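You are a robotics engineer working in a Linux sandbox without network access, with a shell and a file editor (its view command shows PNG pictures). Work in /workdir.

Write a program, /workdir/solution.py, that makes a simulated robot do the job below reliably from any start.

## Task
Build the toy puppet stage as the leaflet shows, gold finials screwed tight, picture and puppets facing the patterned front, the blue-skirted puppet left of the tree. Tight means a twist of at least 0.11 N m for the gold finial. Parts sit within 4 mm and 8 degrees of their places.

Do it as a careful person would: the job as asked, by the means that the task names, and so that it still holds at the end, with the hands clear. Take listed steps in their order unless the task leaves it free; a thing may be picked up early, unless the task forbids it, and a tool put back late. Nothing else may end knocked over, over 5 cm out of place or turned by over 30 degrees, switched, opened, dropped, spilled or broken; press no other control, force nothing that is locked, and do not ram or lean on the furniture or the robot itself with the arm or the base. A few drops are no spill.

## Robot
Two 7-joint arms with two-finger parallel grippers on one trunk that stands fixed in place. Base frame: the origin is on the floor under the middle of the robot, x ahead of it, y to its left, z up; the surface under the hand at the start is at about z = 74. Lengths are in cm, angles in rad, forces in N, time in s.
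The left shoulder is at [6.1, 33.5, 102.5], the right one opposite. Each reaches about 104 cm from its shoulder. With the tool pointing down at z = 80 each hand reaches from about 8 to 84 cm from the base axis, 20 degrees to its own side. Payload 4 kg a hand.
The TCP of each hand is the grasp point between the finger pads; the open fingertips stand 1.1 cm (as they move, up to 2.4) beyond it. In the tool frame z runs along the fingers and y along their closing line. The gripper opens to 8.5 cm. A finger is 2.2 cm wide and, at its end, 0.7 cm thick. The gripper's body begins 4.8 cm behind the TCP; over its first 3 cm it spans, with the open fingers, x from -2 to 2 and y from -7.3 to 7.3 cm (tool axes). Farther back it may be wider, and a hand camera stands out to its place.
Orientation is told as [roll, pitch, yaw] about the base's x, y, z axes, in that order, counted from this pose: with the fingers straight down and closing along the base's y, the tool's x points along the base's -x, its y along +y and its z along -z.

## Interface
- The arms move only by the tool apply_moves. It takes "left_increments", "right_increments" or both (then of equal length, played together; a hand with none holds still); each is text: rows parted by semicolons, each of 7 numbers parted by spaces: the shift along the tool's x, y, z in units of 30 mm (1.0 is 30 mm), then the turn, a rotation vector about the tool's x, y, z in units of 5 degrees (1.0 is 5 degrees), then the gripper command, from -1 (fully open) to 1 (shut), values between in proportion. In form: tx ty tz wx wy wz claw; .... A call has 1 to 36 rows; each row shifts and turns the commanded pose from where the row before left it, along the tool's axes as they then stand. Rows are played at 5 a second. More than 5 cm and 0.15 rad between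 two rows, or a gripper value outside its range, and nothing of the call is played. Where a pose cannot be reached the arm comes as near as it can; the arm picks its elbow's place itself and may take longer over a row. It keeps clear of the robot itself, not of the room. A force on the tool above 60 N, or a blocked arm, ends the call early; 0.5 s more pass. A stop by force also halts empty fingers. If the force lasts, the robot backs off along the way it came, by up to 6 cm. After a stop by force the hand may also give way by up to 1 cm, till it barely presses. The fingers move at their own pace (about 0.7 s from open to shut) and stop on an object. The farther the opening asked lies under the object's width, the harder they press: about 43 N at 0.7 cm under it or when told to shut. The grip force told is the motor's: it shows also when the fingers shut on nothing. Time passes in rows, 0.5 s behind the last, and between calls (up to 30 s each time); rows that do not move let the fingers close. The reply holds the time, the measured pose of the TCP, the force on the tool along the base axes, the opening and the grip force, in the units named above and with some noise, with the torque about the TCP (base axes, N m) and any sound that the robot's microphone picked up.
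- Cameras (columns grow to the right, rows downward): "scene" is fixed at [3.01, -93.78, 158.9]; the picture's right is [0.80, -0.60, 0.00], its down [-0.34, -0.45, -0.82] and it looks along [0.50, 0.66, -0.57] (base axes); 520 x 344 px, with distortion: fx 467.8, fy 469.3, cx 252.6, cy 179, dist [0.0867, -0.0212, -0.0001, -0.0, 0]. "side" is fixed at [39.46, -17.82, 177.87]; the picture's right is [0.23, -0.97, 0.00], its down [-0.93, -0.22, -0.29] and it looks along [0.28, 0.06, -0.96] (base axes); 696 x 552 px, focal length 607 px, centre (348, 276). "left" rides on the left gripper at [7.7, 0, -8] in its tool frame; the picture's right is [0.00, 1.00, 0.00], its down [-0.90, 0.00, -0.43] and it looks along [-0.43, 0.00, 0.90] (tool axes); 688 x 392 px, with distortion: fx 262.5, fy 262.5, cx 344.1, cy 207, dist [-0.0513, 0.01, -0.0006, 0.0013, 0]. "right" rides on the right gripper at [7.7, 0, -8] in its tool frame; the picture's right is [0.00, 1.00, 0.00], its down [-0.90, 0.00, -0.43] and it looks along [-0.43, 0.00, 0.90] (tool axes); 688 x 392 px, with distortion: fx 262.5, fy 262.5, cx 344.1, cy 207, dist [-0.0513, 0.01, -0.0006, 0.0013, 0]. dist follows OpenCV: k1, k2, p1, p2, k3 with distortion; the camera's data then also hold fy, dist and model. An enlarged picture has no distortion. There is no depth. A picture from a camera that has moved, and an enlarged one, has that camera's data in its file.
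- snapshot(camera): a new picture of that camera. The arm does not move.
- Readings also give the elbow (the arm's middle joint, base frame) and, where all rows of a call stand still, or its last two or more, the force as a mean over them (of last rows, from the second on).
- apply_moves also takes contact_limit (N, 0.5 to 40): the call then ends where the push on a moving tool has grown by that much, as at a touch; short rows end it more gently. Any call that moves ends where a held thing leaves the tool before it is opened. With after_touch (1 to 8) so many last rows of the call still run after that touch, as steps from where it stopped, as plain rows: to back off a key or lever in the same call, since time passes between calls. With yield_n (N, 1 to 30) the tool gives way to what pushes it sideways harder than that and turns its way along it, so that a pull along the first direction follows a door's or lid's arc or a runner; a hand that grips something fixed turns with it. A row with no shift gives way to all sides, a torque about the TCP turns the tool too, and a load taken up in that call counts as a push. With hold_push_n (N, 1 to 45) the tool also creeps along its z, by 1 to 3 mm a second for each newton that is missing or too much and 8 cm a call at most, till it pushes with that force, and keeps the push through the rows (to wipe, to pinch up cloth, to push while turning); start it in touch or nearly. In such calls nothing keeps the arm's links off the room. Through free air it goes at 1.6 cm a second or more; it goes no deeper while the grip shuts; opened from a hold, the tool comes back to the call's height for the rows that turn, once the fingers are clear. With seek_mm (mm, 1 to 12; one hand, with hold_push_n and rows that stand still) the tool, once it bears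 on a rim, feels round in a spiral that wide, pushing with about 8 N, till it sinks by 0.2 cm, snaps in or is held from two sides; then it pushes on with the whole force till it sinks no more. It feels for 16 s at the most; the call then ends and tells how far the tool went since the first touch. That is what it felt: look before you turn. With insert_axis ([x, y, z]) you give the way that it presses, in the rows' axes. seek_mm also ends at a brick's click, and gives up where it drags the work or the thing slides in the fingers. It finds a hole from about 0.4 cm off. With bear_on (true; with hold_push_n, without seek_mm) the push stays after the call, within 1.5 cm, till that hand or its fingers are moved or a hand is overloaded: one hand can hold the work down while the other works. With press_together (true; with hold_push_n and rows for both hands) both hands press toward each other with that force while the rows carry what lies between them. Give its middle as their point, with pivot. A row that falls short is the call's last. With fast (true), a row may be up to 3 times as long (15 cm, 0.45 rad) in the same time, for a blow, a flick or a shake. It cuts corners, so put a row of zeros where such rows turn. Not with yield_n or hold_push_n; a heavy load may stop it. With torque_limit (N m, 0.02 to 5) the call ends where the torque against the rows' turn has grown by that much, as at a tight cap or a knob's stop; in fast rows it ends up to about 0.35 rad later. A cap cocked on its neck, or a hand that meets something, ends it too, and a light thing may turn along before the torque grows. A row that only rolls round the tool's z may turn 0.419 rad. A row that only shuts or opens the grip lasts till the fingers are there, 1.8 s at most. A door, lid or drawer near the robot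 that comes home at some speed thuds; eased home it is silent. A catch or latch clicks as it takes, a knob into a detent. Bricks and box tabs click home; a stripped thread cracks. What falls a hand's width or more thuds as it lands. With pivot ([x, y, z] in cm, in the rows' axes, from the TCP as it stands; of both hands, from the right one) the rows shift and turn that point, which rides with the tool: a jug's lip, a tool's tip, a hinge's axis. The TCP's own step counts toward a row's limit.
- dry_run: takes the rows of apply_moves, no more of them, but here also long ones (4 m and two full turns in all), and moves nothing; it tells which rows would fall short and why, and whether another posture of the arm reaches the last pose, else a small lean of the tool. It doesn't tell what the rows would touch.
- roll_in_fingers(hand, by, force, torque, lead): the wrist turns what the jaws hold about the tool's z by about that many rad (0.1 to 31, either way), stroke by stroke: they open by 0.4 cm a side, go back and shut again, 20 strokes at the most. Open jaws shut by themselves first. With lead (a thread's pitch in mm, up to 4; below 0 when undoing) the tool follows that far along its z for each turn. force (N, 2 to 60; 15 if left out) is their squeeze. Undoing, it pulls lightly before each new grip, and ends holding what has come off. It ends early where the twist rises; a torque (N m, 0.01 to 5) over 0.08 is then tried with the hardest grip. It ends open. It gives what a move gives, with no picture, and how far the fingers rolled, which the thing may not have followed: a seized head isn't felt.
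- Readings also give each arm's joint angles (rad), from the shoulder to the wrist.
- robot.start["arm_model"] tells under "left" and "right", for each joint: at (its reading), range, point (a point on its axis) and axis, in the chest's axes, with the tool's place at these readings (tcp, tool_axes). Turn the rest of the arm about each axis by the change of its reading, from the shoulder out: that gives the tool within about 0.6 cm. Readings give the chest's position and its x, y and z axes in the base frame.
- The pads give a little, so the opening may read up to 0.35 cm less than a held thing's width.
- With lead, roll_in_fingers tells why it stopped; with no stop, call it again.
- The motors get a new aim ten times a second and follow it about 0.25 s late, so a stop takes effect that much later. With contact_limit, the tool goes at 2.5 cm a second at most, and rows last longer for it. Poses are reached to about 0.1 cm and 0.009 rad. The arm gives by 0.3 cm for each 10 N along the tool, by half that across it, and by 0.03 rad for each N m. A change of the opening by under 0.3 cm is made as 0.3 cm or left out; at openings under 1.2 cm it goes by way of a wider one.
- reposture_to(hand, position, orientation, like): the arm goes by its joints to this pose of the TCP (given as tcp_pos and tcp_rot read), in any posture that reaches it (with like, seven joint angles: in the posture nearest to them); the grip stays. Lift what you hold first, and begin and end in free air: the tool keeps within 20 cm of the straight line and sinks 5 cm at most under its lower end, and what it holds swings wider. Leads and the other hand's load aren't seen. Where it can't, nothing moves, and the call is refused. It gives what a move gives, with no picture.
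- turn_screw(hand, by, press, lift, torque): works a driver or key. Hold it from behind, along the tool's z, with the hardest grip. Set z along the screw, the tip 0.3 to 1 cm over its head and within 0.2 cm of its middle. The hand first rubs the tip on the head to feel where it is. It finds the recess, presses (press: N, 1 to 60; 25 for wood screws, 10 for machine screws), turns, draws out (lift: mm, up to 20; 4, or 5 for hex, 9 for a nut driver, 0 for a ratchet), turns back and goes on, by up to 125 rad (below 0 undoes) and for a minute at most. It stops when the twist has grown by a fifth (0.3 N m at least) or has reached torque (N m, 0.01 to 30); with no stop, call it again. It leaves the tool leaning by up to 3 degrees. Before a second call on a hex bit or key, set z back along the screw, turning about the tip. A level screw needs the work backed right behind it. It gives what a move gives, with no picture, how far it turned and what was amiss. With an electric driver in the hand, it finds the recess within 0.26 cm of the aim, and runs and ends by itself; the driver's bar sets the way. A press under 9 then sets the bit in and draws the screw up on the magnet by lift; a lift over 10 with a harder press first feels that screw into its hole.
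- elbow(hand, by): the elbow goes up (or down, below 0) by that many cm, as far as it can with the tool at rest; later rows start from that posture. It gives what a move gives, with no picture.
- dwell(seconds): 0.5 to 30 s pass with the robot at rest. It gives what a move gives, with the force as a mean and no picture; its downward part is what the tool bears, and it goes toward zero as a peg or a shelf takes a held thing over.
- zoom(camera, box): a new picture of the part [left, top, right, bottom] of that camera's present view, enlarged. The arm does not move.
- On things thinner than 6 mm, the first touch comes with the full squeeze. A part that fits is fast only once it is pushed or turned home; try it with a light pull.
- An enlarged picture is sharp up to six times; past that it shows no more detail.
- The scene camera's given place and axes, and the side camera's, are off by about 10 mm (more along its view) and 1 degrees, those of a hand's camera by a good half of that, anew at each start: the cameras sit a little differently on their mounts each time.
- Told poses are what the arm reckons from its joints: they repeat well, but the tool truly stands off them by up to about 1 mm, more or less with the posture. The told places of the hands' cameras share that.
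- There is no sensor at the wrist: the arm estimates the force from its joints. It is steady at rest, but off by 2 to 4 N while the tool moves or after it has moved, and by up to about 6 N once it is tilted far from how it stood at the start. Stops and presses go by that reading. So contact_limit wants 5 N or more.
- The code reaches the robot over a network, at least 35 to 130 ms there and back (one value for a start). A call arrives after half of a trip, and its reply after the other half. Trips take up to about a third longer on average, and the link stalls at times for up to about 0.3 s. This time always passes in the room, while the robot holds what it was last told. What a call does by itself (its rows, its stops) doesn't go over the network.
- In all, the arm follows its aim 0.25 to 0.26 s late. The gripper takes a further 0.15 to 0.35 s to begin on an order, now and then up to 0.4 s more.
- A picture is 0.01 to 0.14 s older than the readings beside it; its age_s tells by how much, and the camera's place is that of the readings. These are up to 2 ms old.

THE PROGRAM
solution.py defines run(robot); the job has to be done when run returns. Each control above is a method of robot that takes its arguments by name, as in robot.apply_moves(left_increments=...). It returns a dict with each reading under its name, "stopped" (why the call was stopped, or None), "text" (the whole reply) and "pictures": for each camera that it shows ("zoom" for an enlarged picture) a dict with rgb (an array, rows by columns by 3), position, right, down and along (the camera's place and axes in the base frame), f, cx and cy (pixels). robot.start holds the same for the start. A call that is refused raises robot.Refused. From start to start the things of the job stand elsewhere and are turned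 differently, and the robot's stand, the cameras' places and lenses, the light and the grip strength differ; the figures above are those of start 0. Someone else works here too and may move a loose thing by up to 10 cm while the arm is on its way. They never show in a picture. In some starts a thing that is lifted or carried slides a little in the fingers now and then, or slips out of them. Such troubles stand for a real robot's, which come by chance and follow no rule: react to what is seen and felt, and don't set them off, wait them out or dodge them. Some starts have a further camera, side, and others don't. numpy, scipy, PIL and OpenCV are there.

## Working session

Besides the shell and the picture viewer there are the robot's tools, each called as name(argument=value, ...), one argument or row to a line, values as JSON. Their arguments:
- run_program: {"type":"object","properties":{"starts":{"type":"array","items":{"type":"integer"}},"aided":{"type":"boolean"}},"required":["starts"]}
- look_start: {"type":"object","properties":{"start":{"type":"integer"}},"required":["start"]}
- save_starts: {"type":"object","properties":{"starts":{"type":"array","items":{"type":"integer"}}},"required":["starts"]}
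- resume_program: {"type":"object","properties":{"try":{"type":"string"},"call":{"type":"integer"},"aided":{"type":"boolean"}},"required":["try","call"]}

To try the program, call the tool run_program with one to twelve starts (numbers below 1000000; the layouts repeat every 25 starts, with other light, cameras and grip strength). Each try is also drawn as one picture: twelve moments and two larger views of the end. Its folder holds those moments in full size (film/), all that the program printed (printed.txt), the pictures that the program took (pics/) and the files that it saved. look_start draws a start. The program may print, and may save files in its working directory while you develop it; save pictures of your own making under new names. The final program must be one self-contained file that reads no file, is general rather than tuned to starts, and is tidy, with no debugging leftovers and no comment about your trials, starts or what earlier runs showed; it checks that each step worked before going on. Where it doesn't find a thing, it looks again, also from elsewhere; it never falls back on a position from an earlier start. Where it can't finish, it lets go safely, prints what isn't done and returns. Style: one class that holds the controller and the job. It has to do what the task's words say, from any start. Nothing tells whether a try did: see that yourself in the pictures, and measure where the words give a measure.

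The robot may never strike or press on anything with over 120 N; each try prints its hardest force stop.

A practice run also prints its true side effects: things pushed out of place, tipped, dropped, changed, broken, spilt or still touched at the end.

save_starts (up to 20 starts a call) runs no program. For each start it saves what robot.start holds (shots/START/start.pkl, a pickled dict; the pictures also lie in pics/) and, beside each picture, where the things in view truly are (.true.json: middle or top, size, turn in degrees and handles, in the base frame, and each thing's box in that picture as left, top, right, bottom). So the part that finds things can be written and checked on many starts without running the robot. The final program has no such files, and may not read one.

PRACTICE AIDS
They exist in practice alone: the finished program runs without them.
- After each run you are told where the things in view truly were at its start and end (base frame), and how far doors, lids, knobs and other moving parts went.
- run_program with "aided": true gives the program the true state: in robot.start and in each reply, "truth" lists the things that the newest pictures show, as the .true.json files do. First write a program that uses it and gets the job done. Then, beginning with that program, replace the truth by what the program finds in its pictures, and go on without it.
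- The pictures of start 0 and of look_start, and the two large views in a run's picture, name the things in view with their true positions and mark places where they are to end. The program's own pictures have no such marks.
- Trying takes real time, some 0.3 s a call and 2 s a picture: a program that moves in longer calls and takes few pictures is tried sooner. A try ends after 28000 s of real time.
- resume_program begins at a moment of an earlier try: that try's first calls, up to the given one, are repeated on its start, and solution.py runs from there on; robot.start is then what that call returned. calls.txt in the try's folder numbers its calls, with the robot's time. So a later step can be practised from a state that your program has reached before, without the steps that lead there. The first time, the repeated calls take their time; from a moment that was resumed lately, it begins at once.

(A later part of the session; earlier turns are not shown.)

```bash
cd /workdir; sed -n 450,860p work/src/f_job.py
```

```text
        frames = sorted((self.parts[name].pose for name in finials), key=lambda frame: frame[1, 3])
        for name, frame in zip(finials, frames):
            self.parts[name].pose = frame
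        foot = pose((*floor.pose[:2, 3], self.table), turn(np.arctan(np.tan(heading(floor.pose))) * Z))
        self.room = [self.keep_out(corners, foot) for corners in (TABLE, *ROOM)]

    # ------------------------------------------------------------------------------ picking

    def mouths(self, part):
        """Where a part's tips go in, by the measured poses of what takes them."""
        supports = [self.parts[name] for name in part.supports]
        return np.array([place(item.pose @ inv(item.seat) @ part.seat, tip + part.use.depth * Z)
                         for item, tip in zip(supports, part.use.tips)])

    def entry(self, part, spin):
        """The pose in which a part's tips just meet their mouths."""
        mouths, tips = self.mouths(part), part.use.tips
        yaw = heading(self.parts["floor"].pose @ part.seat) + spin
        if len(tips) == 2:
            yaw = np.arctan2(*(mouths[0] - mouths[1])[:2] * (-1, 1))
        return pose(mouths.mean(0), turn(yaw * Z)) @ pose(-tips.mean(0))

    def hover(self, part, spin):
        return shifted(self.entry(part, spin), self.parts["floor"].pose[:3, :3] @ part.use.hover)

    def lift_of(self, part):
        return {None: 1.5, "floor": part.use.depth + 1}.get(part.base, 3.0) * Z

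    def approach(self, hand, tool, grip):
        """The poses before a grip: where the hand looks first, and just short of the part."""
        arm = self.arms[hand]
        *farther, near = (within_reach(arm, tool @ pose(-(grip.depth + more) * Z))
                          for more in (6, 3, 1))
        return next((far for far in farther if len(postures(arm, far))), near), near

    def stance_cost(self, hand, part, grip, frames, gap):
        """What it costs to grip a part that stands at the first of some poses and to take it
        through the others; infinite where the arm cannot, or the open hand has no room."""
        arm, tools = self.arms[hand], np.array(frames) @ grip.pose
        far, near = self.approach(hand, tools[0], grip)
        joints = [easiest(arm, tool) for tool in (near, tools[0], tools[-1])]
        if any(posture is None for posture in joints):
            return np.inf
        opened, shut = hand_balls(grip.width + 2 * gap), hand_balls(grip.width)
        others = self.known(part) + self.room
        path = carried(opened, [far, *line(far, near, 3), *line(near, tools[0], 1)])
        if clearance(path, [Record(form=part.form, pose=frames[0])]).min() < 0.3:
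            return np.inf
        room = min(clearance(path, others).min(), clearance(carried(shut, tools), others).min())
        if room < 0.15:
            return np.inf
        return strain(arm, np.array(joints)).max() + 3 * max(1 - room, 0)

    def choose_grip(self, part):
        """The hand and grip that suit both where a part lies and where it goes."""
        use, options = part.use, []
        spins = np.arange(use.twins) * 2 * np.pi / use.twins
        picks = [part.pose @ pose(rotation=turn(spin * Z)) for spin in spins]
        picks = [(3.0 * (use.twins == 2 and frame[0, 0] < 0),
                  [frame, shifted(frame, self.lift_of(part))]) for frame in picks]
        if part.kind == "backdrop" and part.base:
            leaning = part.pose @ pose(rotation=turn(-0.05 * Y))
            picks.append((6.0, [leaning, shifted(leaning, self.lift_of(part))]))
        places = []
        for spin in spins if use.twins > 2 else [0]:
            entry = self.entry(part, spin)
            places.append((0.0, [shifted(entry, (use.short - use.depth) * Z),
                                 shifted(entry, 0.8 * Z), self.hover(part, spin)]))

        def reachable(hand, grip, stances):
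            arm, found = self.arms[hand], []
            for k, (cost, frames) in enumerate(stances):
                spans = norm(wrist_of(arm, np.array(frames) @ grip.pose), axis=1)
                if 27 < spans.min() and spans.max() < arm.reach:
                    found.append((cost + 0.8 * max(spans.max() - arm.reach + 3, 0), k))
            return sorted(found)

        def cheapest(hand, grip, stances, ranked, gap):
            best = (np.inf, 0)
            for cost, k in ranked:
                if cost < best[0] - 0.3:
                    best = min(best, (cost + self.stance_cost(hand, part, grip, stances[k][1], gap),
                                      k))
            return best

        for hand, grip in itertools.product(HANDS, use.grips):
            ranks = reachable(hand, grip, picks), reachable(hand, grip, places)
            if all(ranks):
                options.append((grip.cost + ranks[0][0][0] + ranks[1][0][0], hand, grip, ranks))
        best = Record(cost=np.inf)
        for least, hand, grip, ranks in sorted(options, key=lambda option: option[0]):
            if least > best.cost - 0.3:
                break
            place_cost, k = cheapest(hand, grip, places, ranks[1], RELEASE_GAP)
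            if place_cost < best.cost:
                pick_cost, j = cheapest(hand, grip, picks, ranks[0], APPROACH_GAP)
                cost = grip.cost + pick_cost + place_cost
                if cost < best.cost:
                    best = Record(cost=cost, hand=hand, grip=grip, spin=spins[k],
                                  stance=inv(part.pose) @ picks[j][1][0])
        if best.cost == np.inf:
            raise RuntimeError(f"no grip suits the {part.name}")
        return best

    def spot(self, hand, part):
        """Measures a part before the hand that is about to take it."""
        base, before = self.parts[part.base or part.name], place(part.pose, part.form.middle)
        corners = self.corners(part)
        views = [self.photo(hand, np.vstack([corners + 3 * side for side in (X, -X, Y, -Y)]))]
        if part.base:
            views.append(self.photo(hand, self.corners(base)))
            freedoms = [(self.group(base), base.pose, SLIDING), ([part], part.pose, SOCKETED)]
        else:
            part.pose = self.guesses(part, [part.pose], views, 3)[0].pose
            freedoms = [([part], pose(before), SLIDING)]
        fit(freedoms, views, self.known(), (1.0, 0.4, 0.15))
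        if borne_out(self.group(base)) < 0.35 or borne_out([part]) < 0.25:
            self.forget(base)
            raise RuntimeError(f"the {part.name} is not where it was")
        if norm(place(part.pose, part.form.middle) - before) > 1.5:
            raise RuntimeError(f"the {part.name} was moved")

    def reach_for(self, hand, part, grip, stance, then=()):
        """Brings the open fingers round a part, looking twice on the way."""
        def goal():
            return part.pose @ stance @ grip.pose

        self.jaws[hand] = grip.width + 2 * APPROACH_GAP
        far, near = self.approach(hand, goal(), grip)
        self.travel(hand, [(0, far)], [*line(far, near), *line(near, goal()), *then])
        self.spot(hand, part)
        self.slide(hand, self.approach(hand, goal(), grip)[1], 1.2)
        self.spot(hand, part)
        self.slide(hand, self.approach(hand, goal(), grip)[1])
        if not self.feel(hand, goal(), 0.5):
            raise RuntimeError(f"the fingers met something on the way to the {part.name}")
        self.settle(hand, goal(), goal()[:3, 3], 0.06)
        return goal()

    def pick(self, part):
        """Takes a part and lifts it clear. Gives the hand that holds it."""
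        plan = self.choose_grip(part)
        hand, grip, lift = plan.hand, plan.grip, self.lift_of(part)
        goal = self.reach_for(hand, part, grip, plan.stance)
        offset = inv(self.tool(hand)) @ goal
        self.set_jaws(hand, 0)
        if abs(self.state[hand + "_opening"] - grip.width) > 0.4:
            self.set_jaws(hand, grip.width + 2 * APPROACH_GAP)
            raise RuntimeError(f"the fingers did not close on the {part.name}")
        if part.base:
            del self.parts[part.base].packings[0][part.name]
        part.in_hand = nudge(np.r_[offset[:3, 3] * (1, 0, 1), turn_of(offset) * Y]) @ inv(grip.pose)
        self.held[hand], part.grip, part.spin, part.base = part, grip, plan.spin, None
        self.slide(hand, within_reach(self.arms[hand], shifted(self.tool(hand), lift)))
        return hand

    # ------------------------------------------------------------------------------ placing

    def junctions(self, part):
        """For each tip, marks round it and round its mouth."""
        ring = lathe([(0.7, 0)], count=6)
        return [np.vstack([tip + ring + 0.3 * Z, tip + ring + 1.6 * Z, mouth + ring])
                for tip, mouth in zip(place(part.pose, part.use.tips), self.mouths(part))]

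    def junction_photos(self, hand, part):
        eye, views = self.camera(hand)[:3, 3], []
        balls = np.vstack([self.robot_balls(side) for side in HANDS])
        lens = Record(pose=self.camera(hand), cover=np.full((392, 688), np.inf),
                      **vars(self.lenses[hand]))
        for k, marks in enumerate(self.junctions(part)):
            if (norm(eye - marks[0]) < 62 and pixels(lens, marks)[2].all()
                    and self.visible(hand, eye, marks, balls) > 0.3):
                views.append(self.photo(hand, np.vstack([marks, marks[-6:] - 1.5 * Z])))
                views[-1].junction, views[-1].sight = k, unit(eye - marks.mean(0))
        return views

    def sightings(self, hand, part, moves):
        """Pictures of a whole part, and close ones of where it goes in.

        The other hand makes up to so many moves, until each junction was seen from two sides.
        """
        observer, corners = OTHER[hand], self.corners(part)
        corners = np.vstack([corners + 1.5 * Z, corners - 3 * Z])
        wholes, details = [self.photo(hand, corners)], self.junction_photos(hand, part)
        for move in range(moves + 1):
            more = self.junction_photos(observer, part)
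            if more or not moves:
                wholes.append(self.photo(observer, corners))
            details += more
            sights = max(([view.sight for view in details if view.junction == k]
                          for k in range(len(part.use.tips))), key=doubt)
            if (move == moves or len(wholes) > 1 and doubt(sights) < CROSSED
                    or not self.watch(observer, self.junctions(part), sights)):
                return wholes, details

    def stage_freedoms(self, part, afresh):
        """How the stage may have shifted, and within it the parts that take another."""
        floor = self.parts["floor"]
        group = [item for item in (self.tidy(floor) if afresh else self.group(floor))
                 if item is not part]
        return [(group, floor.pose, np.multiply(RESTING, 3 if afresh else 1))] + [
            ([item], item.pose, SOCKETED) for item in group
            if item.name in part.supports and item is not floor]

    def measure(self, hand, part, moves=0):
        """Measures a held part against what it goes into."""
        wholes, details = self.sightings(hand, part, moves)
        tool = self.tool(hand)
        pad = tool @ pose(Z)
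        frames = [about(pad[:3, 3], angle * tool[:3, 1]) @ part.pose for angle in spaced(0.3, 0.1)]
        shifts = grid(spaced(2.4, 0.3), [0], spaced(2.4, 0.3)) @ tool[:3, :3].T
        kept, slid = (trial(part, frame, (pad, PINCHED), wholes, self.known(), (0.6, 0.3))
                      for frame in (part.pose, match(part.form, wholes, frames, shifts, tool[:3, 1])[1]))
        if slid.score > kept.score + 0.15:
            part.pose = slid.pose
        freedoms = self.stage_freedoms(part, moves)
        fit([([part], pad, np.multiply(PINCHED, 1 if moves else 0.3)), *freedoms], wholes + details,
            self.known(), (0.6, 0.3, 0.12) if moves else (0.3, 0.12))
        part.in_hand = inv(tool) @ part.pose
        if part.fit < 0.25:
            raise RuntimeError(f"the {part.name} could not be made out in the fingers")
        if borne_out(freedoms[0][0]) < 0.3:
            raise RuntimeError("the stage is not where it was")

    def sunk(self, part):
        """How far each tip stands under its mouth; far below zero if it is beside it."""
        offsets = self.mouths(part) - place(part.pose, part.use.tips)
        return np.where(norm(offsets[:, :2], axis=1) < 0.5, offsets[:, 2], -np.inf)

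    def poise(self, hand, part, k, offset):
        """Holds one tip of a part just over its mouth. Of two tips, the first leads."""
        tips, goal = part.use.tips, self.entry(part, part.spin)
        if len(tips) == 2:
            goal = goal @ pose(rotation=turn(-LEAD / np.ptp(tips[:, 1]) * X))
        point = self.mouths(part)[k] + offset
        goal = shifted(goal, point - place(goal, tips[k])) @ inv(part.in_hand)
        rise = (point - place(part.pose, tips[k]))[2]
        if rise > 0.15:
            self.slide(hand, within_reach(self.arms[hand], shifted(self.tool(hand), rise * Z)), 0.3)
        if apart(self.tool(hand), goal)[0] > 1.5:
            hover = self.parts["floor"].pose[:3, :3] @ part.use.hover
            self.slide(hand, shifted(goal, hover - offset), 0.5)
            self.feel(hand, goal)
        return goal, point

    def enter(self, hand, part):
        """Brings each tip of a held part into its mouth, one after the other."""
        for k in range(len(part.use.tips)):
            for offset in TRIAL_OFFSETS:
                if self.sunk(part)[k] > 0.25:
                    break
                self.slide(hand, self.poise(hand, part, k, 0.4 * Z)[0], 0.3)
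                self.measure(hand, part, 3)
                offset = self.parts["floor"].pose[:3, :3] @ offset
                self.settle(hand, *self.poise(hand, part, k, 0.3 * Z + offset))
                self.feel(hand, shifted(self.tool(hand), -0.8 * Z), 0.12)
                self.measure(hand, part)
            if self.sunk(part)[k] < 0.25:
                raise RuntimeError(f"the {part.name} would not go in")

    def lower(self, hand, part):
        """Levels a part that has entered and lowers it home."""
        home = part.use.depth - part.use.short
        for _ in range(3):
            entry = self.entry(part, part.spin)
            sunk = entry[2, 3] - part.pose[2, 3]
            for depth in np.r_[np.arange(sunk + 0.3, home - 1, 4.0), max(home - 0.4, sunk)]:
                self.feel(hand, shifted(entry, -depth * Z) @ inv(part.in_hand), 0.35)
            self.feel(hand, shifted(self.tool(hand), -0.6 * Z), 0.12)
            self.measure(hand, part)
            if self.sunk(part).min() > home - 0.25:
                return
        raise RuntimeError(f"the {part.name} would not go home")

    def release(self, hand, grip):
        self.held[hand] = None
        self.set_jaws(hand, grip.width + 2 * RELEASE_GAP)
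        far, near = self.approach(hand, self.tool(hand), grip)
        self.play(hand, line(self.tool(hand), near, 0.8) + line(near, far))

    def check(self, hand, part, short):
        """Makes sure that a part which has been let go sits in its place, or `short` above it."""
        floor = self.parts["floor"]
        for moves in (0, 3):
            wholes, details = self.sightings(hand, part, moves)
            fit([([part], part.pose, LOOSE), *self.stage_freedoms(part, moves)], wholes + details,
                self.known())
            seat = floor.pose @ part.seat
            if part.use.twins > 2:
                part.pose = part.pose @ pose(rotation=turn(-heading(inv(seat) @ part.pose) * Z))
            if (part.fit > 0.25 and apart(part.pose, seat)[1] < 0.12
                    and self.sunk(part).min() > part.use.depth - short - 0.25):
                part.base, floor.packings[0][part.name] = "floor", shifted(part.seat, short * Z)
                return
        raise RuntimeError(f"the {part.name} does not sit in its place")

    # ----------------------------------------------------------------------------- screwing

    def choose_stroke(self, part, frame):
        """The hand, grip and longest run of stances in which a finial can be turned clockwise."""
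        others, options = self.known(part) + self.room, []
        for count in (31, 21, 16, 11, 6):
            for hand, grip, first in itertools.product(HANDS, part.use.grips, np.arange(12) * 0.26):
                stances = np.array([pose(angle * PITCH / (2 * np.pi) * Z, turn((first + angle) * Z))
                                    for angle in -STROKE_STEP * np.arange(count)])
                arm, tools = self.arms[hand], frame @ stances @ grip.pose
                if norm(wrist_of(arm, tools), axis=1).max() > arm.reach - 1:
                    continue
                joints = easiest(arm, tools[count // 2])
                trails = [] if joints is None else [
                    follow(arm, joints, half) for half in (tools[count // 2::-1], tools[count // 2:])]
                if trails and all(trail is not None for trail in trails):
                    options.append((strain(arm, np.vstack(trails)).max() + grip.cost / 2,
                                    hand, grip, stances))
            for cost, hand, grip, stances in sorted(options, key=lambda option: option[0]):
                balls = carried(hand_balls(grip.width + 2 * APPROACH_GAP), frame @ stances @ grip.pose)
                if cost < 4 and clearance(balls, others).min() > 0.15:
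                    return hand, grip, stances
            options.clear()
        raise RuntimeError(f"neither hand can turn the {part.name}")

    def stroke(self, hand, part, squeeze, tools):
        """Grips a finial, turns it through some poses and lets go. Gives the twist that it bore.

        The torque's reading is off after any move, so the reading with open fingers is taken away.
        """
        def twist():
            lever = (self.tool(hand)[:3, 3] - part.pose[:3, 3]) / 100
            return (self.state[hand + "_torque"] + np.cross(lever, self.state[hand + "_ft_force"]))[2]

        width = part.use.grips[0].width
        self.set_jaws(hand, width - squeeze)
        if self.state[hand + "_opening"] < width - 0.25:
            raise RuntimeError(f"the {part.name} is not between the fingers")
        self.play(hand, tools)
        wound = twist()
        self.set_jaws(hand, width + 1.0)
        return wound - twist()

    def screw(self, part):
        """Turns a finial down its stud in a light grip, which slips before it can strip the thread.
        Where it resists, a little turn in a firm grip tells how tight it is."""
        low = pose(-part.use.short * Z)
        hand, grip, stances = self.choose_stroke(part, upright(part.pose) @ low)
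        self.reach_for(hand, part, grip, low @ stances[0], part.pose @ low @ stances @ grip.pose)
        tools = list(upright(part.pose) @ low @ stances @ grip.pose)
        creep = line(*tools[-2:], twist=0.025)
        for _ in range(int(1.6 * THREAD_TURN / (STROKE_STEP * (len(tools) - 1))) + 3):
            twist = self.stroke(hand, part, LIGHT, tools[1:-1] + creep)
            self.play(hand, tools[-2::-1])
            if twist > 0.45 * TIGHT:
                twist = self.stroke(hand, part, FIRM, line(*tools[:2], twist=0.018)[:-2])
                if twist > 1.35 * TIGHT:
                    self.release(hand, grip)
                    part.pose = upright(part.pose) @ low
                    return self.check(hand, part, 0)
        raise RuntimeError(f"the {part.name} does not get tight")

    # ------------------------------------------------------------------------------ the job

    def install(self, part):
        if part.base != "floor":
            hand = next((side for side in HANDS if self.held[side] is part), None) or self.pick(part)
            self.travel(hand, [(0, self.hover(part, part.spin) @ inv(part.in_hand))])
            self.measure(hand, part, 3)
            self.enter(hand, part)
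            self.lower(hand, part)
            self.release(hand, part.grip)
            self.check(hand, part, part.use.short)
        if part.use.short:
            self.screw(part)
        part.done = True

    def retreat(self, hand):
        """Draws a hand back from its work: an empty one along its fingers, a full one upward."""
        part, tool = self.held[hand], self.tool(hand)
        if part:
            rise = self.entry(part, part.spin)[2, 3] + 3 - part.pose[2, 3]
            self.slide(hand, within_reach(self.arms[hand], shifted(tool, max(rise, 0) * Z)))
        elif tool[2, 3] < self.table + 28:
            self.feel(hand, within_reach(self.arms[hand], tool @ pose(-8 * Z)))

    def recover(self, part):
        for hand in HANDS:
            self.retreat(hand)
        if part.pose is None:
            holders = [name for name in PACKINGS if part.name in self.parts[name].packings[0]]
            self.find(holders or [part.name])

    def build(self):
        if self.parts["floor"].pose is None:
            self.survey()
        for name, *_ in STEPS:
            for attempt in range(3):
                try:
                    if not self.parts[name].done:
                        self.install(self.parts[name])
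                except RuntimeError as trouble:
                    self.trouble(trouble)
                    if attempt == 2:
                        raise
                    self.recover(self.parts[name])
        for hand in HANDS:
            self.park(hand)

    def trouble(self, trouble):
        print(trouble)


def run(robot):
    StageBuilder(robot).build()
```

```bash
cd /workdir; cat work/devrun.py work/off.py work/ov.py work/mock.py work/mk.sh; ls runs; df -h /workdir | tail -1
```

```text
"""development wrapper: logs, overlays, truth comparison, checkpoints"""
import os
os.environ['OMP_NUM_THREADS']=os.environ['OPENBLAS_NUM_THREADS']='1'
import sys,time,pickle,traceback,functools
import stage
from off import *
cv2.setNumThreads(1)
LOG=open('log.txt','w'); B=None; OVERLAY=True; _fit=stage.fit
def rel(T):
    f=B.parts['floor'].pose; T=T if f is None else inv(f)@T
    return '%s %s'%(T[:3,3].round(2),np.degrees(turn_of(T)).round(1))
def vs_truth(p):
    if not B.truth or p.pose is None: return ''
    c=place(p.pose,p.form.middle); best=None
    for t in B.truth:
        if KIND.get(t['name'],[0])[0]==p.kind:
            d=c-np.array(t['centre'])
            if best is None or norm(d)<norm(best[0]): best=d,t
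    if not best: return ' (no truth)'
    d,t=best; return ' err %s yaw %.0f tilt %.0f/%s'%(d.round(2),(np.degrees(heading(p.pose))-t['yaw']-90+90)%180-90,np.degrees(np.arccos(min(1,p.pose[2,2]))),t['tilt'])
def fit(freedoms,views,parts,*a,**k):
    if traceback.extract_stack()[-2].name=='trial': return _fit(freedoms,views,parts,*a,**k)
    before={p.name:p.pose.copy() for g,_,_ in freedoms for p in g}; who=traceback.extract_stack()[-2].name; heads=[]
    rec=dict(who=who,views=[v.n for v in views],freedoms=[([p.name for p in g],f.copy(),np.array(sp)) for g,f,sp in freedoms],poses={p.name:p.pose.copy() for p in parts},kinds={p.name:p.kind for p in parts},args=a[:1],truth=B.truth,tools={h:B.tool(h) for h in HANDS})
    r=_fit(freedoms,views,parts,*a,**k)
    rec['after']={p.name:p.pose.copy() for p in parts}; pickle.dump(rec,open('views/f%03d_%s.pkl'%(B.n,who),'wb'))
    for g,_,_ in freedoms:
        p=g[0] if len(g)==1 else next((q for q in g if q.base is None),g[0])
        if p not in heads: heads.append(p)
    for p in heads:
        m=p.form.middle; B.say('fit/%s %s: fit %.2f seen %.0f moved %s %s%s'%(who,p.name,p.fit,p.seen,(place(p.pose,m)-place(before[p.name],m)).round(2),np.degrees(turn_of(p.pose@inv(before[p.name]))).round(1),vs_truth(p)))
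    if OVERLAY:
        ims=[]
        for v in views:
            v.rgb=np.uint8(np.clip(v.image*B.grey[v.hand],0,255)); ims.append(draw(v,[p for p in parts if in_view(p,v)],parts)); del v.rgb
        H=max(i.shape[0] for i in ims); W=max(i.shape[1] for i in ims); ims=[np.pad(i,((0,H-i.shape[0]),(0,W-i.shape[1]),(0,0))) for i in ims]; cols=2 if len(ims)<5 else 3
        while len(ims)%cols and len(ims)>1: ims.append(ims[0]*0)
        cv2.imwrite('o%03d_%s_%s.jpg'%(B.n,who,heads[0].name.replace(' ','_')),np.vstack([np.hstack(ims[i:i+cols]) for i in range(0,len(ims),cols)]),[1,85])
    return r
stage.fit=fit
_trial=stage.trial
def trial(part,frame,*a):
    g=_trial(part,frame,*a); who=traceback.extract_stack()[-2].name
    if who not in('guesses','orient'):
        m=part.form.middle; B.say('trial/%s %s %.2f fit %.2f at %s %s'%(who,part.name,g.score,g.fit,(place(g.pose,m)-place(part.pose,m)).round(2),np.degrees(turn_of(g.pose@inv(part.pose))).round(0)))
    return g
stage.trial=trial
class Stop(BaseException): pass
class Dev(StageBuilder):
    n=0; truth=None; depth=0; STOP=None; VERB=True
    def say(s,*a): print('%3d %6.1f %s'%(s.n,s.state['time'],' '*s.depth),*a,flush=True,file=LOG)
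    def call(s,control,**k):
        s.n+=1
        try: return super().call(control,**k)
        finally:
            r=s.state
            if r.get('truth'): s.truth=r['truth']['things'] if isinstance(r['truth'],dict) else r['truth']
            if r.get('truth') and control=='zoom':
                kinds=[p.kind for p in s.held.values() if p]; vars(s).setdefault('places',{}); first=s.n<50
                for t in s.truth:
                    old=s.places.setdefault(t['name'],[])
                    if KIND.get(t['name'],[0])[0] not in kinds and all(norm(np.subtract(t['centre'],c))>.45 for c in old):
                        old.append(t['centre'])
                        if not first: s.say('TRUTH',t['name'],t['centre'],t['yaw'],t['tilt'])
            extra=[l for l in r['text'].split('\n') if l and not l.startswith(('left','right','chest','time','truth','picture')) and 'picture' not in l]
            if control!='zoom' and (r['stopped'] or extra): s.say('  >',control,(r['stopped'] or '').split(';')[0].replace('the force on the tool changed by as much as was asked','touch'),extra if not r['stopped'] else [e for e in extra if r['stopped'] not in e],*[(h,r[h+'_ft_force']) for h in HANDS if h+'_increments' in k])
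    def photo(s,hand,*a):
        v=super().photo(hand,*a); v.n=s.n; os.makedirs('views',exist_ok=True)
        pickle.dump(dict(hand=hand,pose=v.pose,f=v.f,cx=v.cx,cy=v.cy,cover=np.float16(v.cover[2::5,2::5]),grey=s.grey[hand],jpg=cv2.imencode('.jpg',np.uint8(np.clip(v.image*s.grey[hand]+.5,0,255)),[1,97,7,0x111111])[1]),open('views/%03d.pkl'%s.n,'wb')); return v
    def trouble(s,e): s.say('TROUBLE',e,'<'.join(f.name for f in traceback.extract_tb(e.__traceback__)[::-1] if f.name!='g')); print(s.n,e)
    def save(s,tag):
        d={k:v for k,v in vars(s).items() if k!='robot'}; d['state']={k:v for k,v in s.state.items() if k!='pictures'}
        pickle.dump(d,open('c%03d_%s.pkl'%(s.n,tag.replace(' ','_')),'wb'))
def traced(name,after=None,save=False):
    f=getattr(StageBuilder,name,None)
    if f is None: return
    def g(s,*a,**k):
        tag=' '.join(x if isinstance(x,str) else x.name for x in a if isinstance(x,str) or hasattr(x,'name'))
        if save:
            s.save(name+'_'+tag)
            if s.STOP==name+' '+tag: raise Stop()
        if not after: s.say(name,tag)
        s.depth+=1
        try: r=f(s,*a,**k)
        finally: s.depth-=1
        if after: s.say(name,tag,after(s,r,*a))
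        return r
    setattr(Dev,name,g)
def tips(s,r,hand,part,*a):
    F=s.parts['floor'].pose[:3,:3]; return 'tips-mouths %s part %s force %s'%(((place(part.pose,part.use.tips)-s.mouths(part))@F).round(2).tolist(),rel(part.pose),s.state[hand+'_ft_force'])
for n in('install','screw','recover','finish'): traced(n,save=True)
for n in('enter','lower','release','park','unwind','find','pick','rescue'): traced(n)
traced('measure',tips)
traced('choose_grip',lambda s,r,p,*a:'%s cost %.1f at %s z %s x %s'%(r.hand,r.cost,r.grip.pose[:3,3].round(1),r.grip.pose[:3,2].round(2),r.grip.pose[:3,0].round(1)))
traced('set_jaws',lambda s,r,h,o:'%.2f -> %.2f %s'%(o,s.state[h+'_opening'],s.state[h+'_ft_force']))
traced('watch',lambda s,r,h,spots,*a:(lambda d:'az %.0f el %.0f d %.0f'%(np.degrees(np.arctan2(d[1],d[0])),np.degrees(np.arcsin(d[2]/norm(d))),norm(d)))(s.camera(h)[:3,3]-np.vstack(spots).mean(0)))
traced('stroke',lambda s,r,h,*a:'%.3f force %s torque %s'%(r,s.state[h+'_ft_force'],s.state[h+'_torque']))
traced('choose_stroke',lambda s,r,p,*a:'%s n %d z %s'%(r[0],len(r[2]),r[1].pose[:3,2].round(2)))
traced('guesses',lambda s,r,p,*a:' | '.join('%.2f %.2f (%.1f %.1f %.0f)'%(g.score,g.fit,*g.pose[:2,3],np.degrees(heading(g.pose))) for g in r))
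traced('check',lambda s,r,h,p,*a:'sunk %s'%s.sunk(p).round(2)+'off %s'%(lambda D:(D[:3,3].round(2),np.degrees(turn_of(D)).round(1)))(inv(s.parts['floor'].pose@p.seat)@p.pose).__repr__())
def start(robot,checkpoint=None,stop=None,cls=Dev):
    global B
    if checkpoint:
        import glob
        B=cls.__new__(cls); vars(B).update(pickle.load(open(glob.glob('/workdir/runs/'+checkpoint+'*')[0],'rb'))); B.robot=robot; B.state=robot.start; B.depth=0
        for p in B.parts.values(): p.form=SHAPES[p.kind]; p.use=HANDLING.get(p.kind)
    else: B=cls(robot)
    B.STOP=stop; return B
def guarded(f,*a):
    t=time.time()
    try: f(*a)
    except Stop: B.say('stop')
    except Exception as e: traceback.print_exc(file=LOG); print(B.n,repr(e))
    import resource
    B.say('end: cpu %.0f s, real %.0f s, mem %d MB'%(time.process_time(),time.time()-t,resource.getrusage(0).ru_maxrss/1024))
"""offline helpers"""
import pickle,json,time,sys
from stage import *
np.set_printoptions(precision=3,suppress=True,linewidth=160)
KIND={'stage floor':('floor',1.2),'grooved stage post':('post',-8.05),'black trestle':('trestle',-1.25),'painted backdrop':('backdrop',-7.4),'carved gable':('gable',-2.7),'green banana trunk':('trunk',0),'blue-skirted little puppet':('blue puppet',-3.5),'red-faced little puppet':('red puppet',-3.5),'leaf-shaped tree':('tree',-3.8),'gold finial':('finial',-1.45),'figure holder':('figure holder',1.1),'post holder':('post holder',1.1)}
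def true_parts(things):
    out=[]
    for t in things:
        if t['name'] in KIND:
            k,dz=KIND[t['name']]; T=pose(np.array(t['centre'])+dz*Z,turn(np.radians(t['yaw']+90)*Z))
            if k=='post': T=T@pose((0,0,0),turn(np.pi*Z))
            if k in('finial','gable'): T[2,3]=t['foot_top_z'][0]
            if k in('post','trestle'): T[2,3]=t['foot_top_z'][0]+1.7
            out.append(Record(name=k,kind=k,form=SHAPES[k],pose=T,fit=0,tilt=t['tilt']))
    return out
def layout(s):
    import glob
    seen=[];
    for f in glob.glob('/workdir/shots/%d/pics/*.true.json'%(s%25)):
        for t in json.load(open(f))['things']:
            if not any(t['name']==u['name'] and t['centre']==u['centre'] for u in seen): seen.append(t)
    P=true_parts(seen); by=lambda k:[p for p in P if p.kind==k]
    if not by('post holder'):
        T=by('trestle')[0].pose.copy(); T[:3,3]=np.mean([p.pose[:3,3] for p in by('post')+by('trestle')],0); P.append(Record(name='post holder',kind='post holder',form=SHAPES['post holder'],pose=T,fit=0))
    if not by('figure holder'):
        T=by('backdrop')[0].pose@pose((-6,0,1.8)); P.append(Record(name='figure holder',kind='figure holder',form=SHAPES['figure holder'],pose=T,fit=0))
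    return sorted(P,key=lambda p:(list(SHAPES).index(p.kind),p.pose[1,3]))
def mkview(p,hand,grey=None,opening=(8.5,8.5),delta=None):
    rgb=p['rgb']
    if 'dist' in p: rgb=cv2.undistort(rgb,np.array([[p['f'],0,p['cx']],[0,p['f'],p['cy']],[0,0,1]]),np.array(p['dist']))
    R=Rotation.from_matrix(np.c_[p['right'],p['down'],p['along']]).as_matrix()
    v=Record(hand=hand,pose=pose(p['position'],R),f=p['f'],cx=p['cx'],cy=p['cy'],maps=None,rgb=rgb)
    if delta is not None: v.pose=v.pose@nudge(delta)
    balls=[]
    for h,w in zip(HANDS,opening):
        b=hand_balls(w); b[:,:3]=place(pose(*p['tcp'][h]),b[:,:3]); balls.append(b)
    v.cover=robot_cover(v,np.vstack(balls),rgb.shape[:2])
    if grey is None:
        r,c,s=pixels(v,grid(np.arange(52,80,1),np.arange(-50,35,1),[74])); px=rgb[r[s],c[s]].astype(float)
        sat=np.ptp(np.log(px+10),axis=1); grey=np.median(px[sat<np.median(sat)],0)
    v.grey=grey; v.image=(rgb/grey).astype(np.float32); return v
def draw(v,parts,allparts=None,scale=1,cover=False):
    im=cv2.resize(v.rgb[...,::-1],None,fx=scale,fy=scale,interpolation=cv2.INTER_CUBIC)
    if cover:
        m=cv2.resize(np.isfinite(v.cover).astype(np.uint8),None,fx=scale,fy=scale); cv2.drawContours(im,cv2.findContours(m,cv2.RETR_LIST,cv2.CHAIN_APPROX_NONE)[0],-1,(255,0,255),1)
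    for p in parts:
        l=outline(p,v,allparts or parts); c,r,_=project(v,l.points)
        for a,b in zip(c,r): cv2.circle(im,(int(((a+.5)*scale-.5)*16),int(((b+.5)*scale-.5)*16)),14,(255,255,0),-1,cv2.LINE_AA,4)
    return im[::-1,::-1].copy() if v.pose[2,1]>0 or (abs(v.pose[2,1])<.3 and v.pose[0,1]>0) else im
def sheet(ims,cols,out='m.png'):
    H=max(i.shape[0] for i in ims); W=max(i.shape[1] for i in ims); ims=[np.pad(i,((0,H-i.shape[0]),(0,W-i.shape[1]),(0,0))) for i in ims]
    while len(ims)%cols: ims.append(ims[0]*0)
    cv2.imwrite('/workdir/work/'+out,np.vstack([np.hstack(ims[i:i+cols]) for i in range(0,len(ims),cols)]))
L=lambda f:pickle.load(open('/workdir/runs/'+f+'.pkl','rb'))
import glob
def ckpt(name):
    return Record(**pickle.load(open(sorted(glob.glob('/workdir/runs/'+name+'*'))[0],'rb')))
def loadview(run,n):
    v=Record(**pickle.load(open('/workdir/runs/%s/views/%03d.pkl'%(run,n),'rb')),maps=None); v.rgb=cv2.imdecode(v.jpg,1)
    v.cover=cv2.resize(np.float32(v.cover),v.rgb.shape[1::-1],interpolation=cv2.INTER_NEAREST); v.image=np.float32(v.rgb/v.grey); return v
import os

def loadfit(run,n,after=False):
    r=Record(**pickle.load(open(sorted(glob.glob('/workdir/runs/%s/views/f%03d_*'%(run,n)))[0],'rb')))
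    r.P={k:Record(name=k,kind=r.kinds[k],form=SHAPES[r.kinds[k]],pose=(r.after if after else r.poses)[k].copy(),fit=0,seen=0) for k in r.poses}
    r.V=[loadview(run,k) for k in r.views]; r.F=[([r.P[k] for k in g],f,sp) for g,f,sp in r.freedoms]; r.parts=list(r.P.values()); return r
import cv2,glob,numpy as np,sys
run=sys.argv[1]; w=1376; ims=[cv2.imread(f) for k in sys.argv[2:] for f in sorted(glob.glob('/workdir/runs/%s/o%s*'%(run,k)))[-1:]]
ims=[cv2.resize(i,(w,int(i.shape[0]*w/i.shape[1])),interpolation=cv2.INTER_AREA) if i.shape[1]>w else i for i in ims]
rows=[]
for i in ims:
    if rows and rows[-1].shape[1]+i.shape[1]<=w and rows[-1].shape[0]==i.shape[0]: rows[-1]=np.hstack([rows[-1],i])
    else: rows.append(i)
cv2.imwrite('/workdir/work/m.png',np.vstack([np.pad(i,((0,0),(0,w-i.shape[1]),(0,0))) for i in rows]))
"""kinematic mock: checks planning on all layouts without pictures"""
import sys,time,copy,traceback
from off import *
import stage
class Fake:
    def __init__(s,n):
        s.start=pickle.load(open('/workdir/shots/%d/start.pkl'%n,'rb')); st=s.start
        chest=pose(st['chest position'],np.transpose(st['chest axes']))
        s.arms={h:arm_of(st['arm_model'][h],chest) for h in HANDS}; s.q={h:np.array(st[h+'_joint angles']) for h in HANDS}
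        s.cmd={h:forward(s.arms[h],s.q[h])[0] for h in HANDS}; s.open={h:8.5 for h in HANDS}; s.t=0; s.width={h:0 for h in HANDS}; s.calls=0; s.worst=0; s.elbows=0; s.reps=0; s.wide={h:Record(**{**vars(a),'low':a.low-.1,'high':a.high+.1}) for h,a in s.arms.items()}
    def reply(s,stopped=None):
        r=dict(stopped=stopped,time=s.t,text='')
        for h in HANDS:
            T=forward(s.arms[h],s.q[h])[0]; r[h+'_tcp_pos']=T[:3,3]; r[h+'_tcp_rot']=Rotation.from_matrix(T[:3,:3]@TOOL_DOWN).as_euler('xyz'); r[h+'_joint angles']=s.q[h].copy(); r[h+'_opening']=s.open[h]; r[h+'_torque']=r[h+'_ft_force']=np.zeros(3)
        return r
    def elbow(s,hand,by):
        a=s.arms[hand]; q=s.q[hand]; s.t+=2; s.elbows+=1
        z0=forward(a,q)[1][3,2]
        for _ in range(200):
            if forward(a,q)[1][3,2]>z0+by: break
            T,P,A=forward(a,q); J=np.c_[np.cross(A,T[:3,3]-P),30*A].T; n=np.linalg.svd(J)[2][-1]*.02
            up=[forward(a,q+k*n)[1][3,2]-P[3,2] for k in(1,-1)]
            if max(up)<.002: break
            t=follow(a,q+n*(1 if up[0]>up[1] else -1),[s.cmd[hand]])
            if t is None or (np.minimum(t[-1]-a.low,a.high-t[-1])<.07).any(): break
            q=t[-1]
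        s.q[hand]=q; return s.reply()
    def reposture_to(s,hand,position,orientation,like):
        s.t+=15; s.reps+=1; s.q[hand]=np.array(like); s.cmd[hand]=forward(s.arms[hand],s.q[hand])[0]; return s.reply()
    def apply_moves(s,**kw):
        s.calls+=1
        for h in HANDS:
            if h+'_increments' not in kw: continue
            rows=[np.array(r.split(),float) for r in kw[h+'_increments'].split(';')]; assert len(rows)<=36
            for r in rows:
                assert norm(r[:3])*3<=5 and np.radians(norm(r[3:6])*5)<=(.419 if norm(r[3:5])<1e-4 else .15),r
                goal=s.cmd[h]@pose(r[:3]*3,turn(np.radians(r[3:6]*5))); tr=follow(s.wide[h],s.q[h],line(s.cmd[h],goal,.6,.025)+[goal])
                if tr is None: print('   !! falls short',h,s.q[h]); return s.reply()
                s.q[h]=tr[-1]; s.cmd[h]=goal; s.t+=max(.2,norm(r[:3])*3/2.5 if 'contact_limit' in kw else 0); s.worst=max(s.worst,strain(s.arms[h],s.q[h]))
                w=max((1-r[6])/2*8.5,s.width[h]); 
                if abs(w-s.open[h])>.3 and len(rows)==1: s.t+=.8
                s.open[h]=w
        s.t+=.65; return s.reply()
class Mock(StageBuilder):
    def __init__(s,n):
        super().__init__(Fake(n)); s.n=n; s.state=s.robot.reply(); s.bias={h:np.zeros(3) for h in HANDS}; s.pics=0; s.log=[]
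        P=layout(n); by=lambda k:[p.pose for p in P if p.kind==k]; T={k:by(k)[0] for k in('floor','post holder','figure holder','gable','trunk')}
        T['right finial'],T['left finial']=by('finial'); rng=np.random.default_rng(n)
        T['leaflet']=T['floor']@pose((rng.uniform(14,17),rng.uniform(-3,3),-2.4),turn(rng.uniform(-.15,.15)*Z)); s.T=T
    def photo(s,hand,points=None): s.pics+=1; return Record(hand=hand,pose=s.camera(hand))
    def search(s,part,views):
        part.pose=s.T[part.name].copy(); part.fit=1
        if part.packings: part.packings=[dict(part.packings[0])]; s.tidy(part)
        return True
    def stroke(s,*a):
        super().stroke(*a); s.tw=getattr(s,'tw',0)+1; return .3*(s.tw%5 in(3,4))
    def choose_stroke(s,part,f):
        t=time.process_time(); r=super().choose_stroke(part,f); s.robot.width[r[0]]=2.5; s.log.append('      stroke %s n %d z %s %.1fs'%(r[0],len(r[2]),r[1].pose[:3,2].round(2),time.process_time()-t)); return r
    def spot(s,hand,part,*a): s.pics+=1
    def choose_grip(s,part):
        t=time.process_time(); p=super().choose_grip(part); s.robot.width[p.hand]=p.grip.width
        T=s.entry(part,p.spin)@p.grip.pose; T=inv(s.parts['floor'].pose)@T
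        s.log.append('%-13s %-5s cost %4.1f at %s z %s cam %s  %.1fs'%(part.name,p.hand,p.cost,p.grip.pose[:3,3].round(1),T[:3,2].round(2),T[:3,0].round(1),time.process_time()-t)); return p
    def watch(s,hand,spots,earlier=(),**k):
        t=time.process_time(); t0=s.robot.t; ok=super().watch(hand,spots,earlier,**k); d=s.camera(hand)[:3,3]-np.vstack(spots).mean(0)
        s.log.append('      watch %s az %4.0f el %2.0f d %2.0f seen %s own %d  %.1fs cpu %.1f'%(hand,np.degrees(np.arctan2(d[1],d[0])),np.degrees(np.arcsin(d[2]/norm(d))),norm(d),[round(s.visible(hand,s.camera(hand)[:3,3],m,s.robot_balls(OTHER[hand])),2).item() for m in spots],len(earlier),s.robot.t-t0,time.process_time()-t)+' %s doubt %.1f'%(ok,doubt([*earlier,unit(d)]))); return ok
    def check(s,hand,part,short):
        f=s.parts['floor']; f.packings[0][part.name]=shifted(part.seat,short*Z); s.tidy(f)
    def release(s,hand,*a):
        s.robot.width[hand]=0; super().release(hand,*a)
def nofit(freedoms,*a,**k):
    for g,_,_ in freedoms:
        for p in g: p.fit=1; p.seen=20
stage.fit=nofit; stage.trial=lambda p,f,*a:Record(pose=f,score=1.5,fit=.7); stage.match=lambda form,views,frames,*a,**k:(0,frames[len(frames)//2]); stage.template=lambda *a,**k:0; stage.agreement=lambda *a:[1]
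if __name__=='__main__':
    for n in eval(sys.argv[1]):
        t=time.process_time(); m=Mock(n); err=''
        try: m.build()
        except Exception as e: err=repr(e)+' '+'<'.join(f.name for f in traceback.extract_tb(e.__traceback__)[::-1])+(traceback.format_exc() if not isinstance(e,RuntimeError) else '')
        if len(sys.argv)>2: print('\n'.join(m.log))
        print(n,'sim %.0f s, calls %d pics %d cpu %.0f strain %.1f elbows %d reps %d'%(m.robot.t,m.robot.calls,m.pics,time.process_time()-t,m.robot.worst,m.robot.elbows,m.robot.reps),sum(p.done for p in m.parts.values()),err,m.log[-1] if err and m.log else '',flush=True)
#!/bin/sh
cd /workdir/work; python - <<'PY'
import glob
open('stage.py','w').write('\n\n'.join(open(f).read().strip('\n')+'\n' for f in sorted(glob.glob('src/*.py'))).replace('\n\n\n    # ----','\n\n    # ----'))
PY
003_start0
004_start0
005_start0
006_start0
007_start0
008_start0
009_start0
010_start0
011_start0
012_start0
013_start0
014_start0
015_start0
016_start1
016_start12
016_start3
016_start7
017_start0
018_start0
019_start0
019_start1
020_start0
021_start0
021_start1
021_start2
021_start3
022_start3
023_start3
024_start3
025_start3
026_start0
026_start1
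026_start2
026_start4
026_start5
026_start6
026_start8
026_start9
/dev/vda        252G  4.2G   77G   6% /
```

View /workdir/start0/pics/000_side.png

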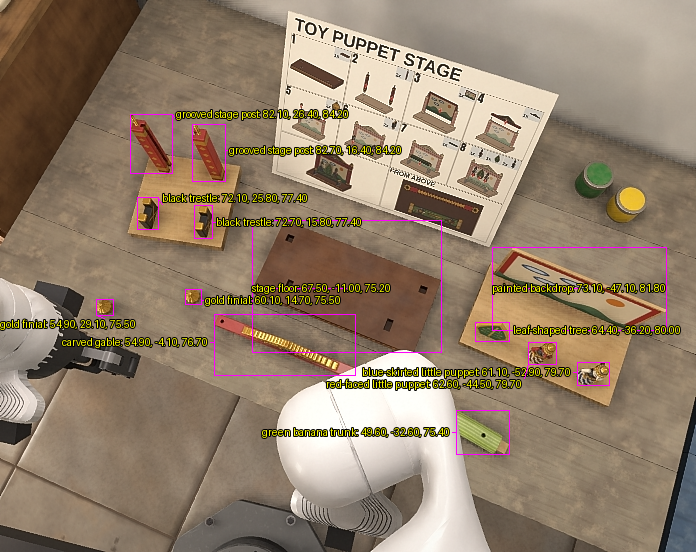

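```bash
cd /workdir/runs; ls 026_start1 | grep -v '^o\|^c'; for s in 0 1 2 4 5 6 8 9; do echo == $s; grep -h "TROUBLE\|end:" 026_start$s/log.txt | cut -c1-150; done; sed -n '/^2[6-9][0-9]\|^3[0-2][0-9]/p' 026_start2/log.txt | cut -c1-190 | head -70
```

```text
film
film.png
log.txt
pics
printed.txt
solution.py
views
== 0
414  595.5  TROUBLE the left finial is not where it was spot<reach_for<pick<install<build
538  704.3  TROUBLE the left finial would not go in enter<install<build
643  772.5  TROUBLE the left finial would not go in enter<install<build
643  772.5  end: cpu 64 s, real 1594 s, mem 207 MB
== 1
1072 1412.0  end: cpu 106 s, real 2786 s, mem 237 MB
== 2
309  347.5  TROUBLE the fingers did not close on the right finial pick<install<build
326  381.2  TROUBLE the fingers did not close on the right finial pick<install<build
619  793.6  TROUBLE the left finial would not go in enter<install<build
732  878.4  TROUBLE the left finial would not go in enter<install<build
836  951.3  TROUBLE the left finial would not go in enter<install<build
836  951.3  end: cpu 77 s, real 1916 s, mem 201 MB
== 4
570  680.3  TROUBLE the left finial does not sit in its place check<install<build
592  720.3  TROUBLE the fingers did not close on the left finial pick<install<build
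609  751.9  TROUBLE the fingers did not close on the left finial pick<install<build
609  751.9  end: cpu 68 s, real 1496 s, mem 233 MB
== 5
502  631.9  TROUBLE the left finial would not go in enter<install<build
982 1280.3  end: cpu 89 s, real 2549 s, mem 219 MB
== 6
694 1046.7  TROUBLE the left trestle would not go in enter<install<build
812 1167.8  TROUBLE the left trestle would not go in enter<install<build
936 1299.7  TROUBLE the left trestle would not go in enter<install<build
936 1299.7  end: cpu 87 s, real 2476 s, mem 231 MB
== 8
596  827.9  TROUBLE the right finial does not get tight screw<install<build
735  967.4  TROUBLE the left finial would not go in enter<install<build
845 1035.1  TROUBLE the left finial would not go in enter<install<build
949 1097.2  TROUBLE the left finial would not go in enter<install<build
949 1097.2  end: cpu 82 s, real 2178 s, mem 235 MB
== 9
589  800.8  TROUBLE the left hand has no clear way back park<unwind<travel<install<build
692  906.6  TROUBLE the left finial would not go in enter<install<build
798  977.6  TROUBLE the left finial would not go in enter<install<build
798  977.6  end: cpu 98 s, real 1924 s, mem 228 MB
260  290.6     trial/<genexpr> gable 1.48 fit 0.79 at [-0.07  0.01  0.01] [-0. -1. -0.]
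260  290.6     trial/<genexpr> gable 1.49 fit 0.78 at [-0.07  0.01  0.02] [-0. -1. -0.]
260  290.6     fit/measure gable: fit 0.79 seen 152 moved [-0.    0.    0.02] [-0.1 -0.2 -0. ] err [ 0.06 -0.08 -0.02] yaw -0 tilt 2/3
260  290.6     fit/measure floor: fit 0.84 seen 47 moved [-0.02  0.01  0.  ] [ 0. -0. -0.] err [ 0.1  -0.18 -0.06] yaw -0 tilt 0/0
260  290.6     fit/measure right post: fit 0.60 seen 43 moved [-0.02  0.02  0.  ] [-0.1 -0.   0.8] err [ 0.05 -0.1  -0.03] yaw 1 tilt 0/0
260  290.6     fit/measure left post: fit 0.68 seen 23 moved [0.03 0.03 0.  ] [-0.3  0.3 -0.7] err [ 0.07 -0.09 -0.08] yaw -1 tilt 1/0
260  290.6    measure right gable tips-mouths [[0.01, -0.05, -0.49], [0.09, 0.34, 0.56]] part [ 4.29  0.3  17.84] [-2.4 -0.  -0.1] force [1.9, -0.7, 1.7]
266  297.2     watch left az -179 el 29 d 30
269  297.2     trial/<genexpr> gable 1.52 fit 0.79 at [-0.05  0.06 -0.  ] [-0. -1. -0.]
269  297.2     trial/<genexpr> gable 1.51 fit 0.79 at [-0.05  0.05  0.  ] [-0. -1. -0.]
269  297.2     fit/measure gable: fit 0.79 seen 269 moved [0.01 0.03 0.01] [0.1 0.  0. ] err [ 0.12 -0.12  0.  ] yaw -0 tilt 2/3
269  297.2     fit/measure floor: fit 0.83 seen 51 moved [ 0.02  0.   -0.01] [ 0.1 -0.   0.1] err [ 0.11 -0.18 -0.06] yaw -0 tilt 0/0
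269  297.2     fit/measure right post: fit 0.68 seen 87 moved [ 0.01 -0.03 -0.04] [ 0.3 -0.2  0.1] err [ 0.08 -0.11 -0.05] yaw 0 tilt 0/0
269  297.2     fit/measure left post: fit 0.68 seen 56 moved [0.02 0.04 0.03] [-0.4  0.1 -0.2] err [ 0.04 -0.06 -0.07] yaw -0 tilt 0/0
269  297.2    measure right gable tips-mouths [[-0.03, -0.2, -0.66], [-0.02, 0.0, 0.4]] part [ 4.17 -0.05 17.67] [-2.4 -0.  -0.1] force [-0.8, -0.4, -1.1]
277  303.9     trial/<genexpr> gable 1.49 fit 0.80 at [-0.09  0.05 -0.05] [-0. -1. -0.]
277  303.9     trial/<genexpr> gable 1.46 fit 0.80 at [-0.09  0.05 -0.05] [-0. -1. -0.]
277  303.9     fit/measure gable: fit 0.79 seen 172 moved [-0.02 -0.01  0.01] [ 0.1  0.1 -0. ] err [ 0.08 -0.11 -0.01] yaw -0 tilt 2/3
277  303.9     fit/measure floor: fit 0.85 seen 52 moved [ 0.    0.02 -0.  ] [ 0.   0.  -0.1] err [ 0.12 -0.16 -0.06] yaw -0 tilt 0/0
277  303.9     fit/measure right post: fit 0.74 seen 43 moved [-0.   -0.03 -0.01] [ 0.3  0.  -0.9] err [ 0.08 -0.15 -0.16] yaw -1 tilt 1/0
277  303.9     fit/measure left post: fit 0.64 seen 33 moved [-0.02 -0.05 -0.  ] [ 0.4 -0.3  0.2] err [ 0.01 -0.11 -0.08] yaw -0 tilt 0/1
277  303.9    measure right gable tips-mouths [[-0.01, -0.17, -1.55], [-0.08, -0.01, -0.53]] part [ 4.13 -0.15 16.76] [-2.3  0.  -0.1] force [-1.4, -2.1, 2.8]
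277  303.9   lower right gable
284  309.9     trial/<genexpr> gable 1.39 fit 0.78 at [-0.1   0.04 -0.06] [-0. -1. -0.]
284  309.9     trial/<genexpr> gable 1.39 fit 0.78 at [-0.1   0.03 -0.06] [-0. -1. -0.]
284  309.9     fit/measure gable: fit 0.77 seen 170 moved [-0.03 -0.02  0.02] [-0.1  0.  -0. ] err [ 0.02 -0.11  0.08] yaw -0 tilt 0/1
284  309.9     fit/measure floor: fit 0.85 seen 50 moved [ 0.01  0.01 -0.  ] [-0.  0. -0.] err [ 0.13 -0.15 -0.07] yaw -0 tilt 0/0
284  309.9     fit/measure right post: fit 0.75 seen 37 moved [-0.02  0.06 -0.01] [-0.4 -0.1 -1.2] err [ 0.06 -0.09 -0.06] yaw -2 tilt 0/0
284  309.9     fit/measure left post: fit 0.65 seen 33 moved [ 0.03  0.07 -0.01] [-0.4  0.1 -0.1] err [ 0.05 -0.05 -0.09] yaw -0 tilt 0/0
284  309.9    measure right gable tips-mouths [[0.02, -0.19, -2.64], [0.02, -0.02, -2.64]] part [ 4.17 -0.06 15.16] [ 0.  -0.1 -0.1] force [0.7, 0.4, 6.8]
284  309.9   release right
285  312.6    set_jaws right 2.70 -> 2.68 [1.2, -0.2, 3.0]
287  315.4    TRUTH carved gable [71.7, -11.8, 94.1] -99.0 0
292  315.4    fit/check gable: fit 0.78 seen 229 moved [-0.02 -0.   -0.03] [0.1 0.7 0. ] err [-0.   -0.11  0.05] yaw -0 tilt 1/0
292  315.4    fit/check floor: fit 0.76 seen 87 moved [-0.06  0.   -0.01] [-0.   0.  -0.1] err [ 0.07 -0.14 -0.07] yaw -0 tilt 0/0
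292  315.4    fit/check right post: fit 0.77 seen 42 moved [-0.06 -0.01 -0.  ] [ 0.1  0.  -1. ] err [ 0.   -0.1  -0.07] yaw -3 tilt 0/0
292  315.4    fit/check left post: fit 0.70 seen 40 moved [-0.04  0.01 -0.02] [-0.1  0.  -0.2] err [ 0.   -0.03 -0.11] yaw -0 tilt 0/0
292  315.4   check right gable sunk [2.66 2.67]off (array([-0.03, -0.05,  0.13]), array([ 0. ,  0.7, -0.1]))
292  315.4  install right finial
292  315.4   pick right finial
292  315.4    choose_grip right finial right cost 3.2 at [-0.4  0.   3. ] z [ 0.26  0.   -0.97] x [-1.   0.  -0.3]
292  315.4    park left
295  326.1    guesses right finial 1.72 0.78 (54.8 23.6 -117)
295  326.1    fit/spot right finial: fit 0.75 seen 8 moved [ 0.01  0.   -0.  ] [0.  0.  0.2] err [-0.08 -0.07 -0.11] yaw 67 tilt 0/0
297  329.2    guesses right finial 1.73 0.78 (54.9 23.6 -176)
297  329.2    fit/spot right finial: fit 0.74 seen 8 moved [-0.01  0.01  0.  ] [ 0.  -0.   0.4] err [-0.04 -0.11 -0.11] yaw 8 tilt 0/0
308  345.9    set_jaws right 0.00 -> 0.00 [-2.8, -0.8, 2.1]
309  347.5    set_jaws right 4.90 -> 4.91 [-2.8, -0.9, 2.0]
309  347.5  TROUBLE the fingers did not close on the right finial pick<install<build
309  347.5  recover right finial
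310  352.4  install right finial
310  352.4   pick right finial
310  352.4    choose_grip right finial right cost 3.2 at [-0.4  0.   3. ] z [ 0.26  0.   -0.97] x [ 1.  -0.   0.3]
313  358.8    guesses right finial 1.70 0.74 (54.7 23.6 127)
313  358.8    fit/spot right finial: fit 0.68 seen 8 moved [-0.01 -0.01 -0.  ] [-0.   0.  -0.5] err [-0.18 -0.11 -0.12] yaw -50 tilt 0/0
315  362.3    guesses right finial 1.65 0.73 (54.7 23.6 60)
315  362.3    fit/spot right finial: fit 0.62 seen 8 moved [ 0.01 -0.   -0.  ] [-0.   0.   0.4] err [-0.17 -0.08 -0.12] yaw 63 tilt 0/0
325  379.8    set_jaws right 0.00 -> 0.00 [-1.5, -0.8, 4.2]
326  381.2    set_jaws right 4.90 -> 4.89 [-1.6, -0.8, 4.2]
326  381.2  TROUBLE the fingers did not close on the right finial pick<install<build
326  381.2  recover right finial
327  386.2  install right finial
327  386.2   pick right finial
327  386.2    choose_grip right finial right cost 3.2 at [-0.4  0.   3. ] z [ 0.26  0.   -0.97] x [ 1.  -0.   0.3]
328  388.2    park left
```

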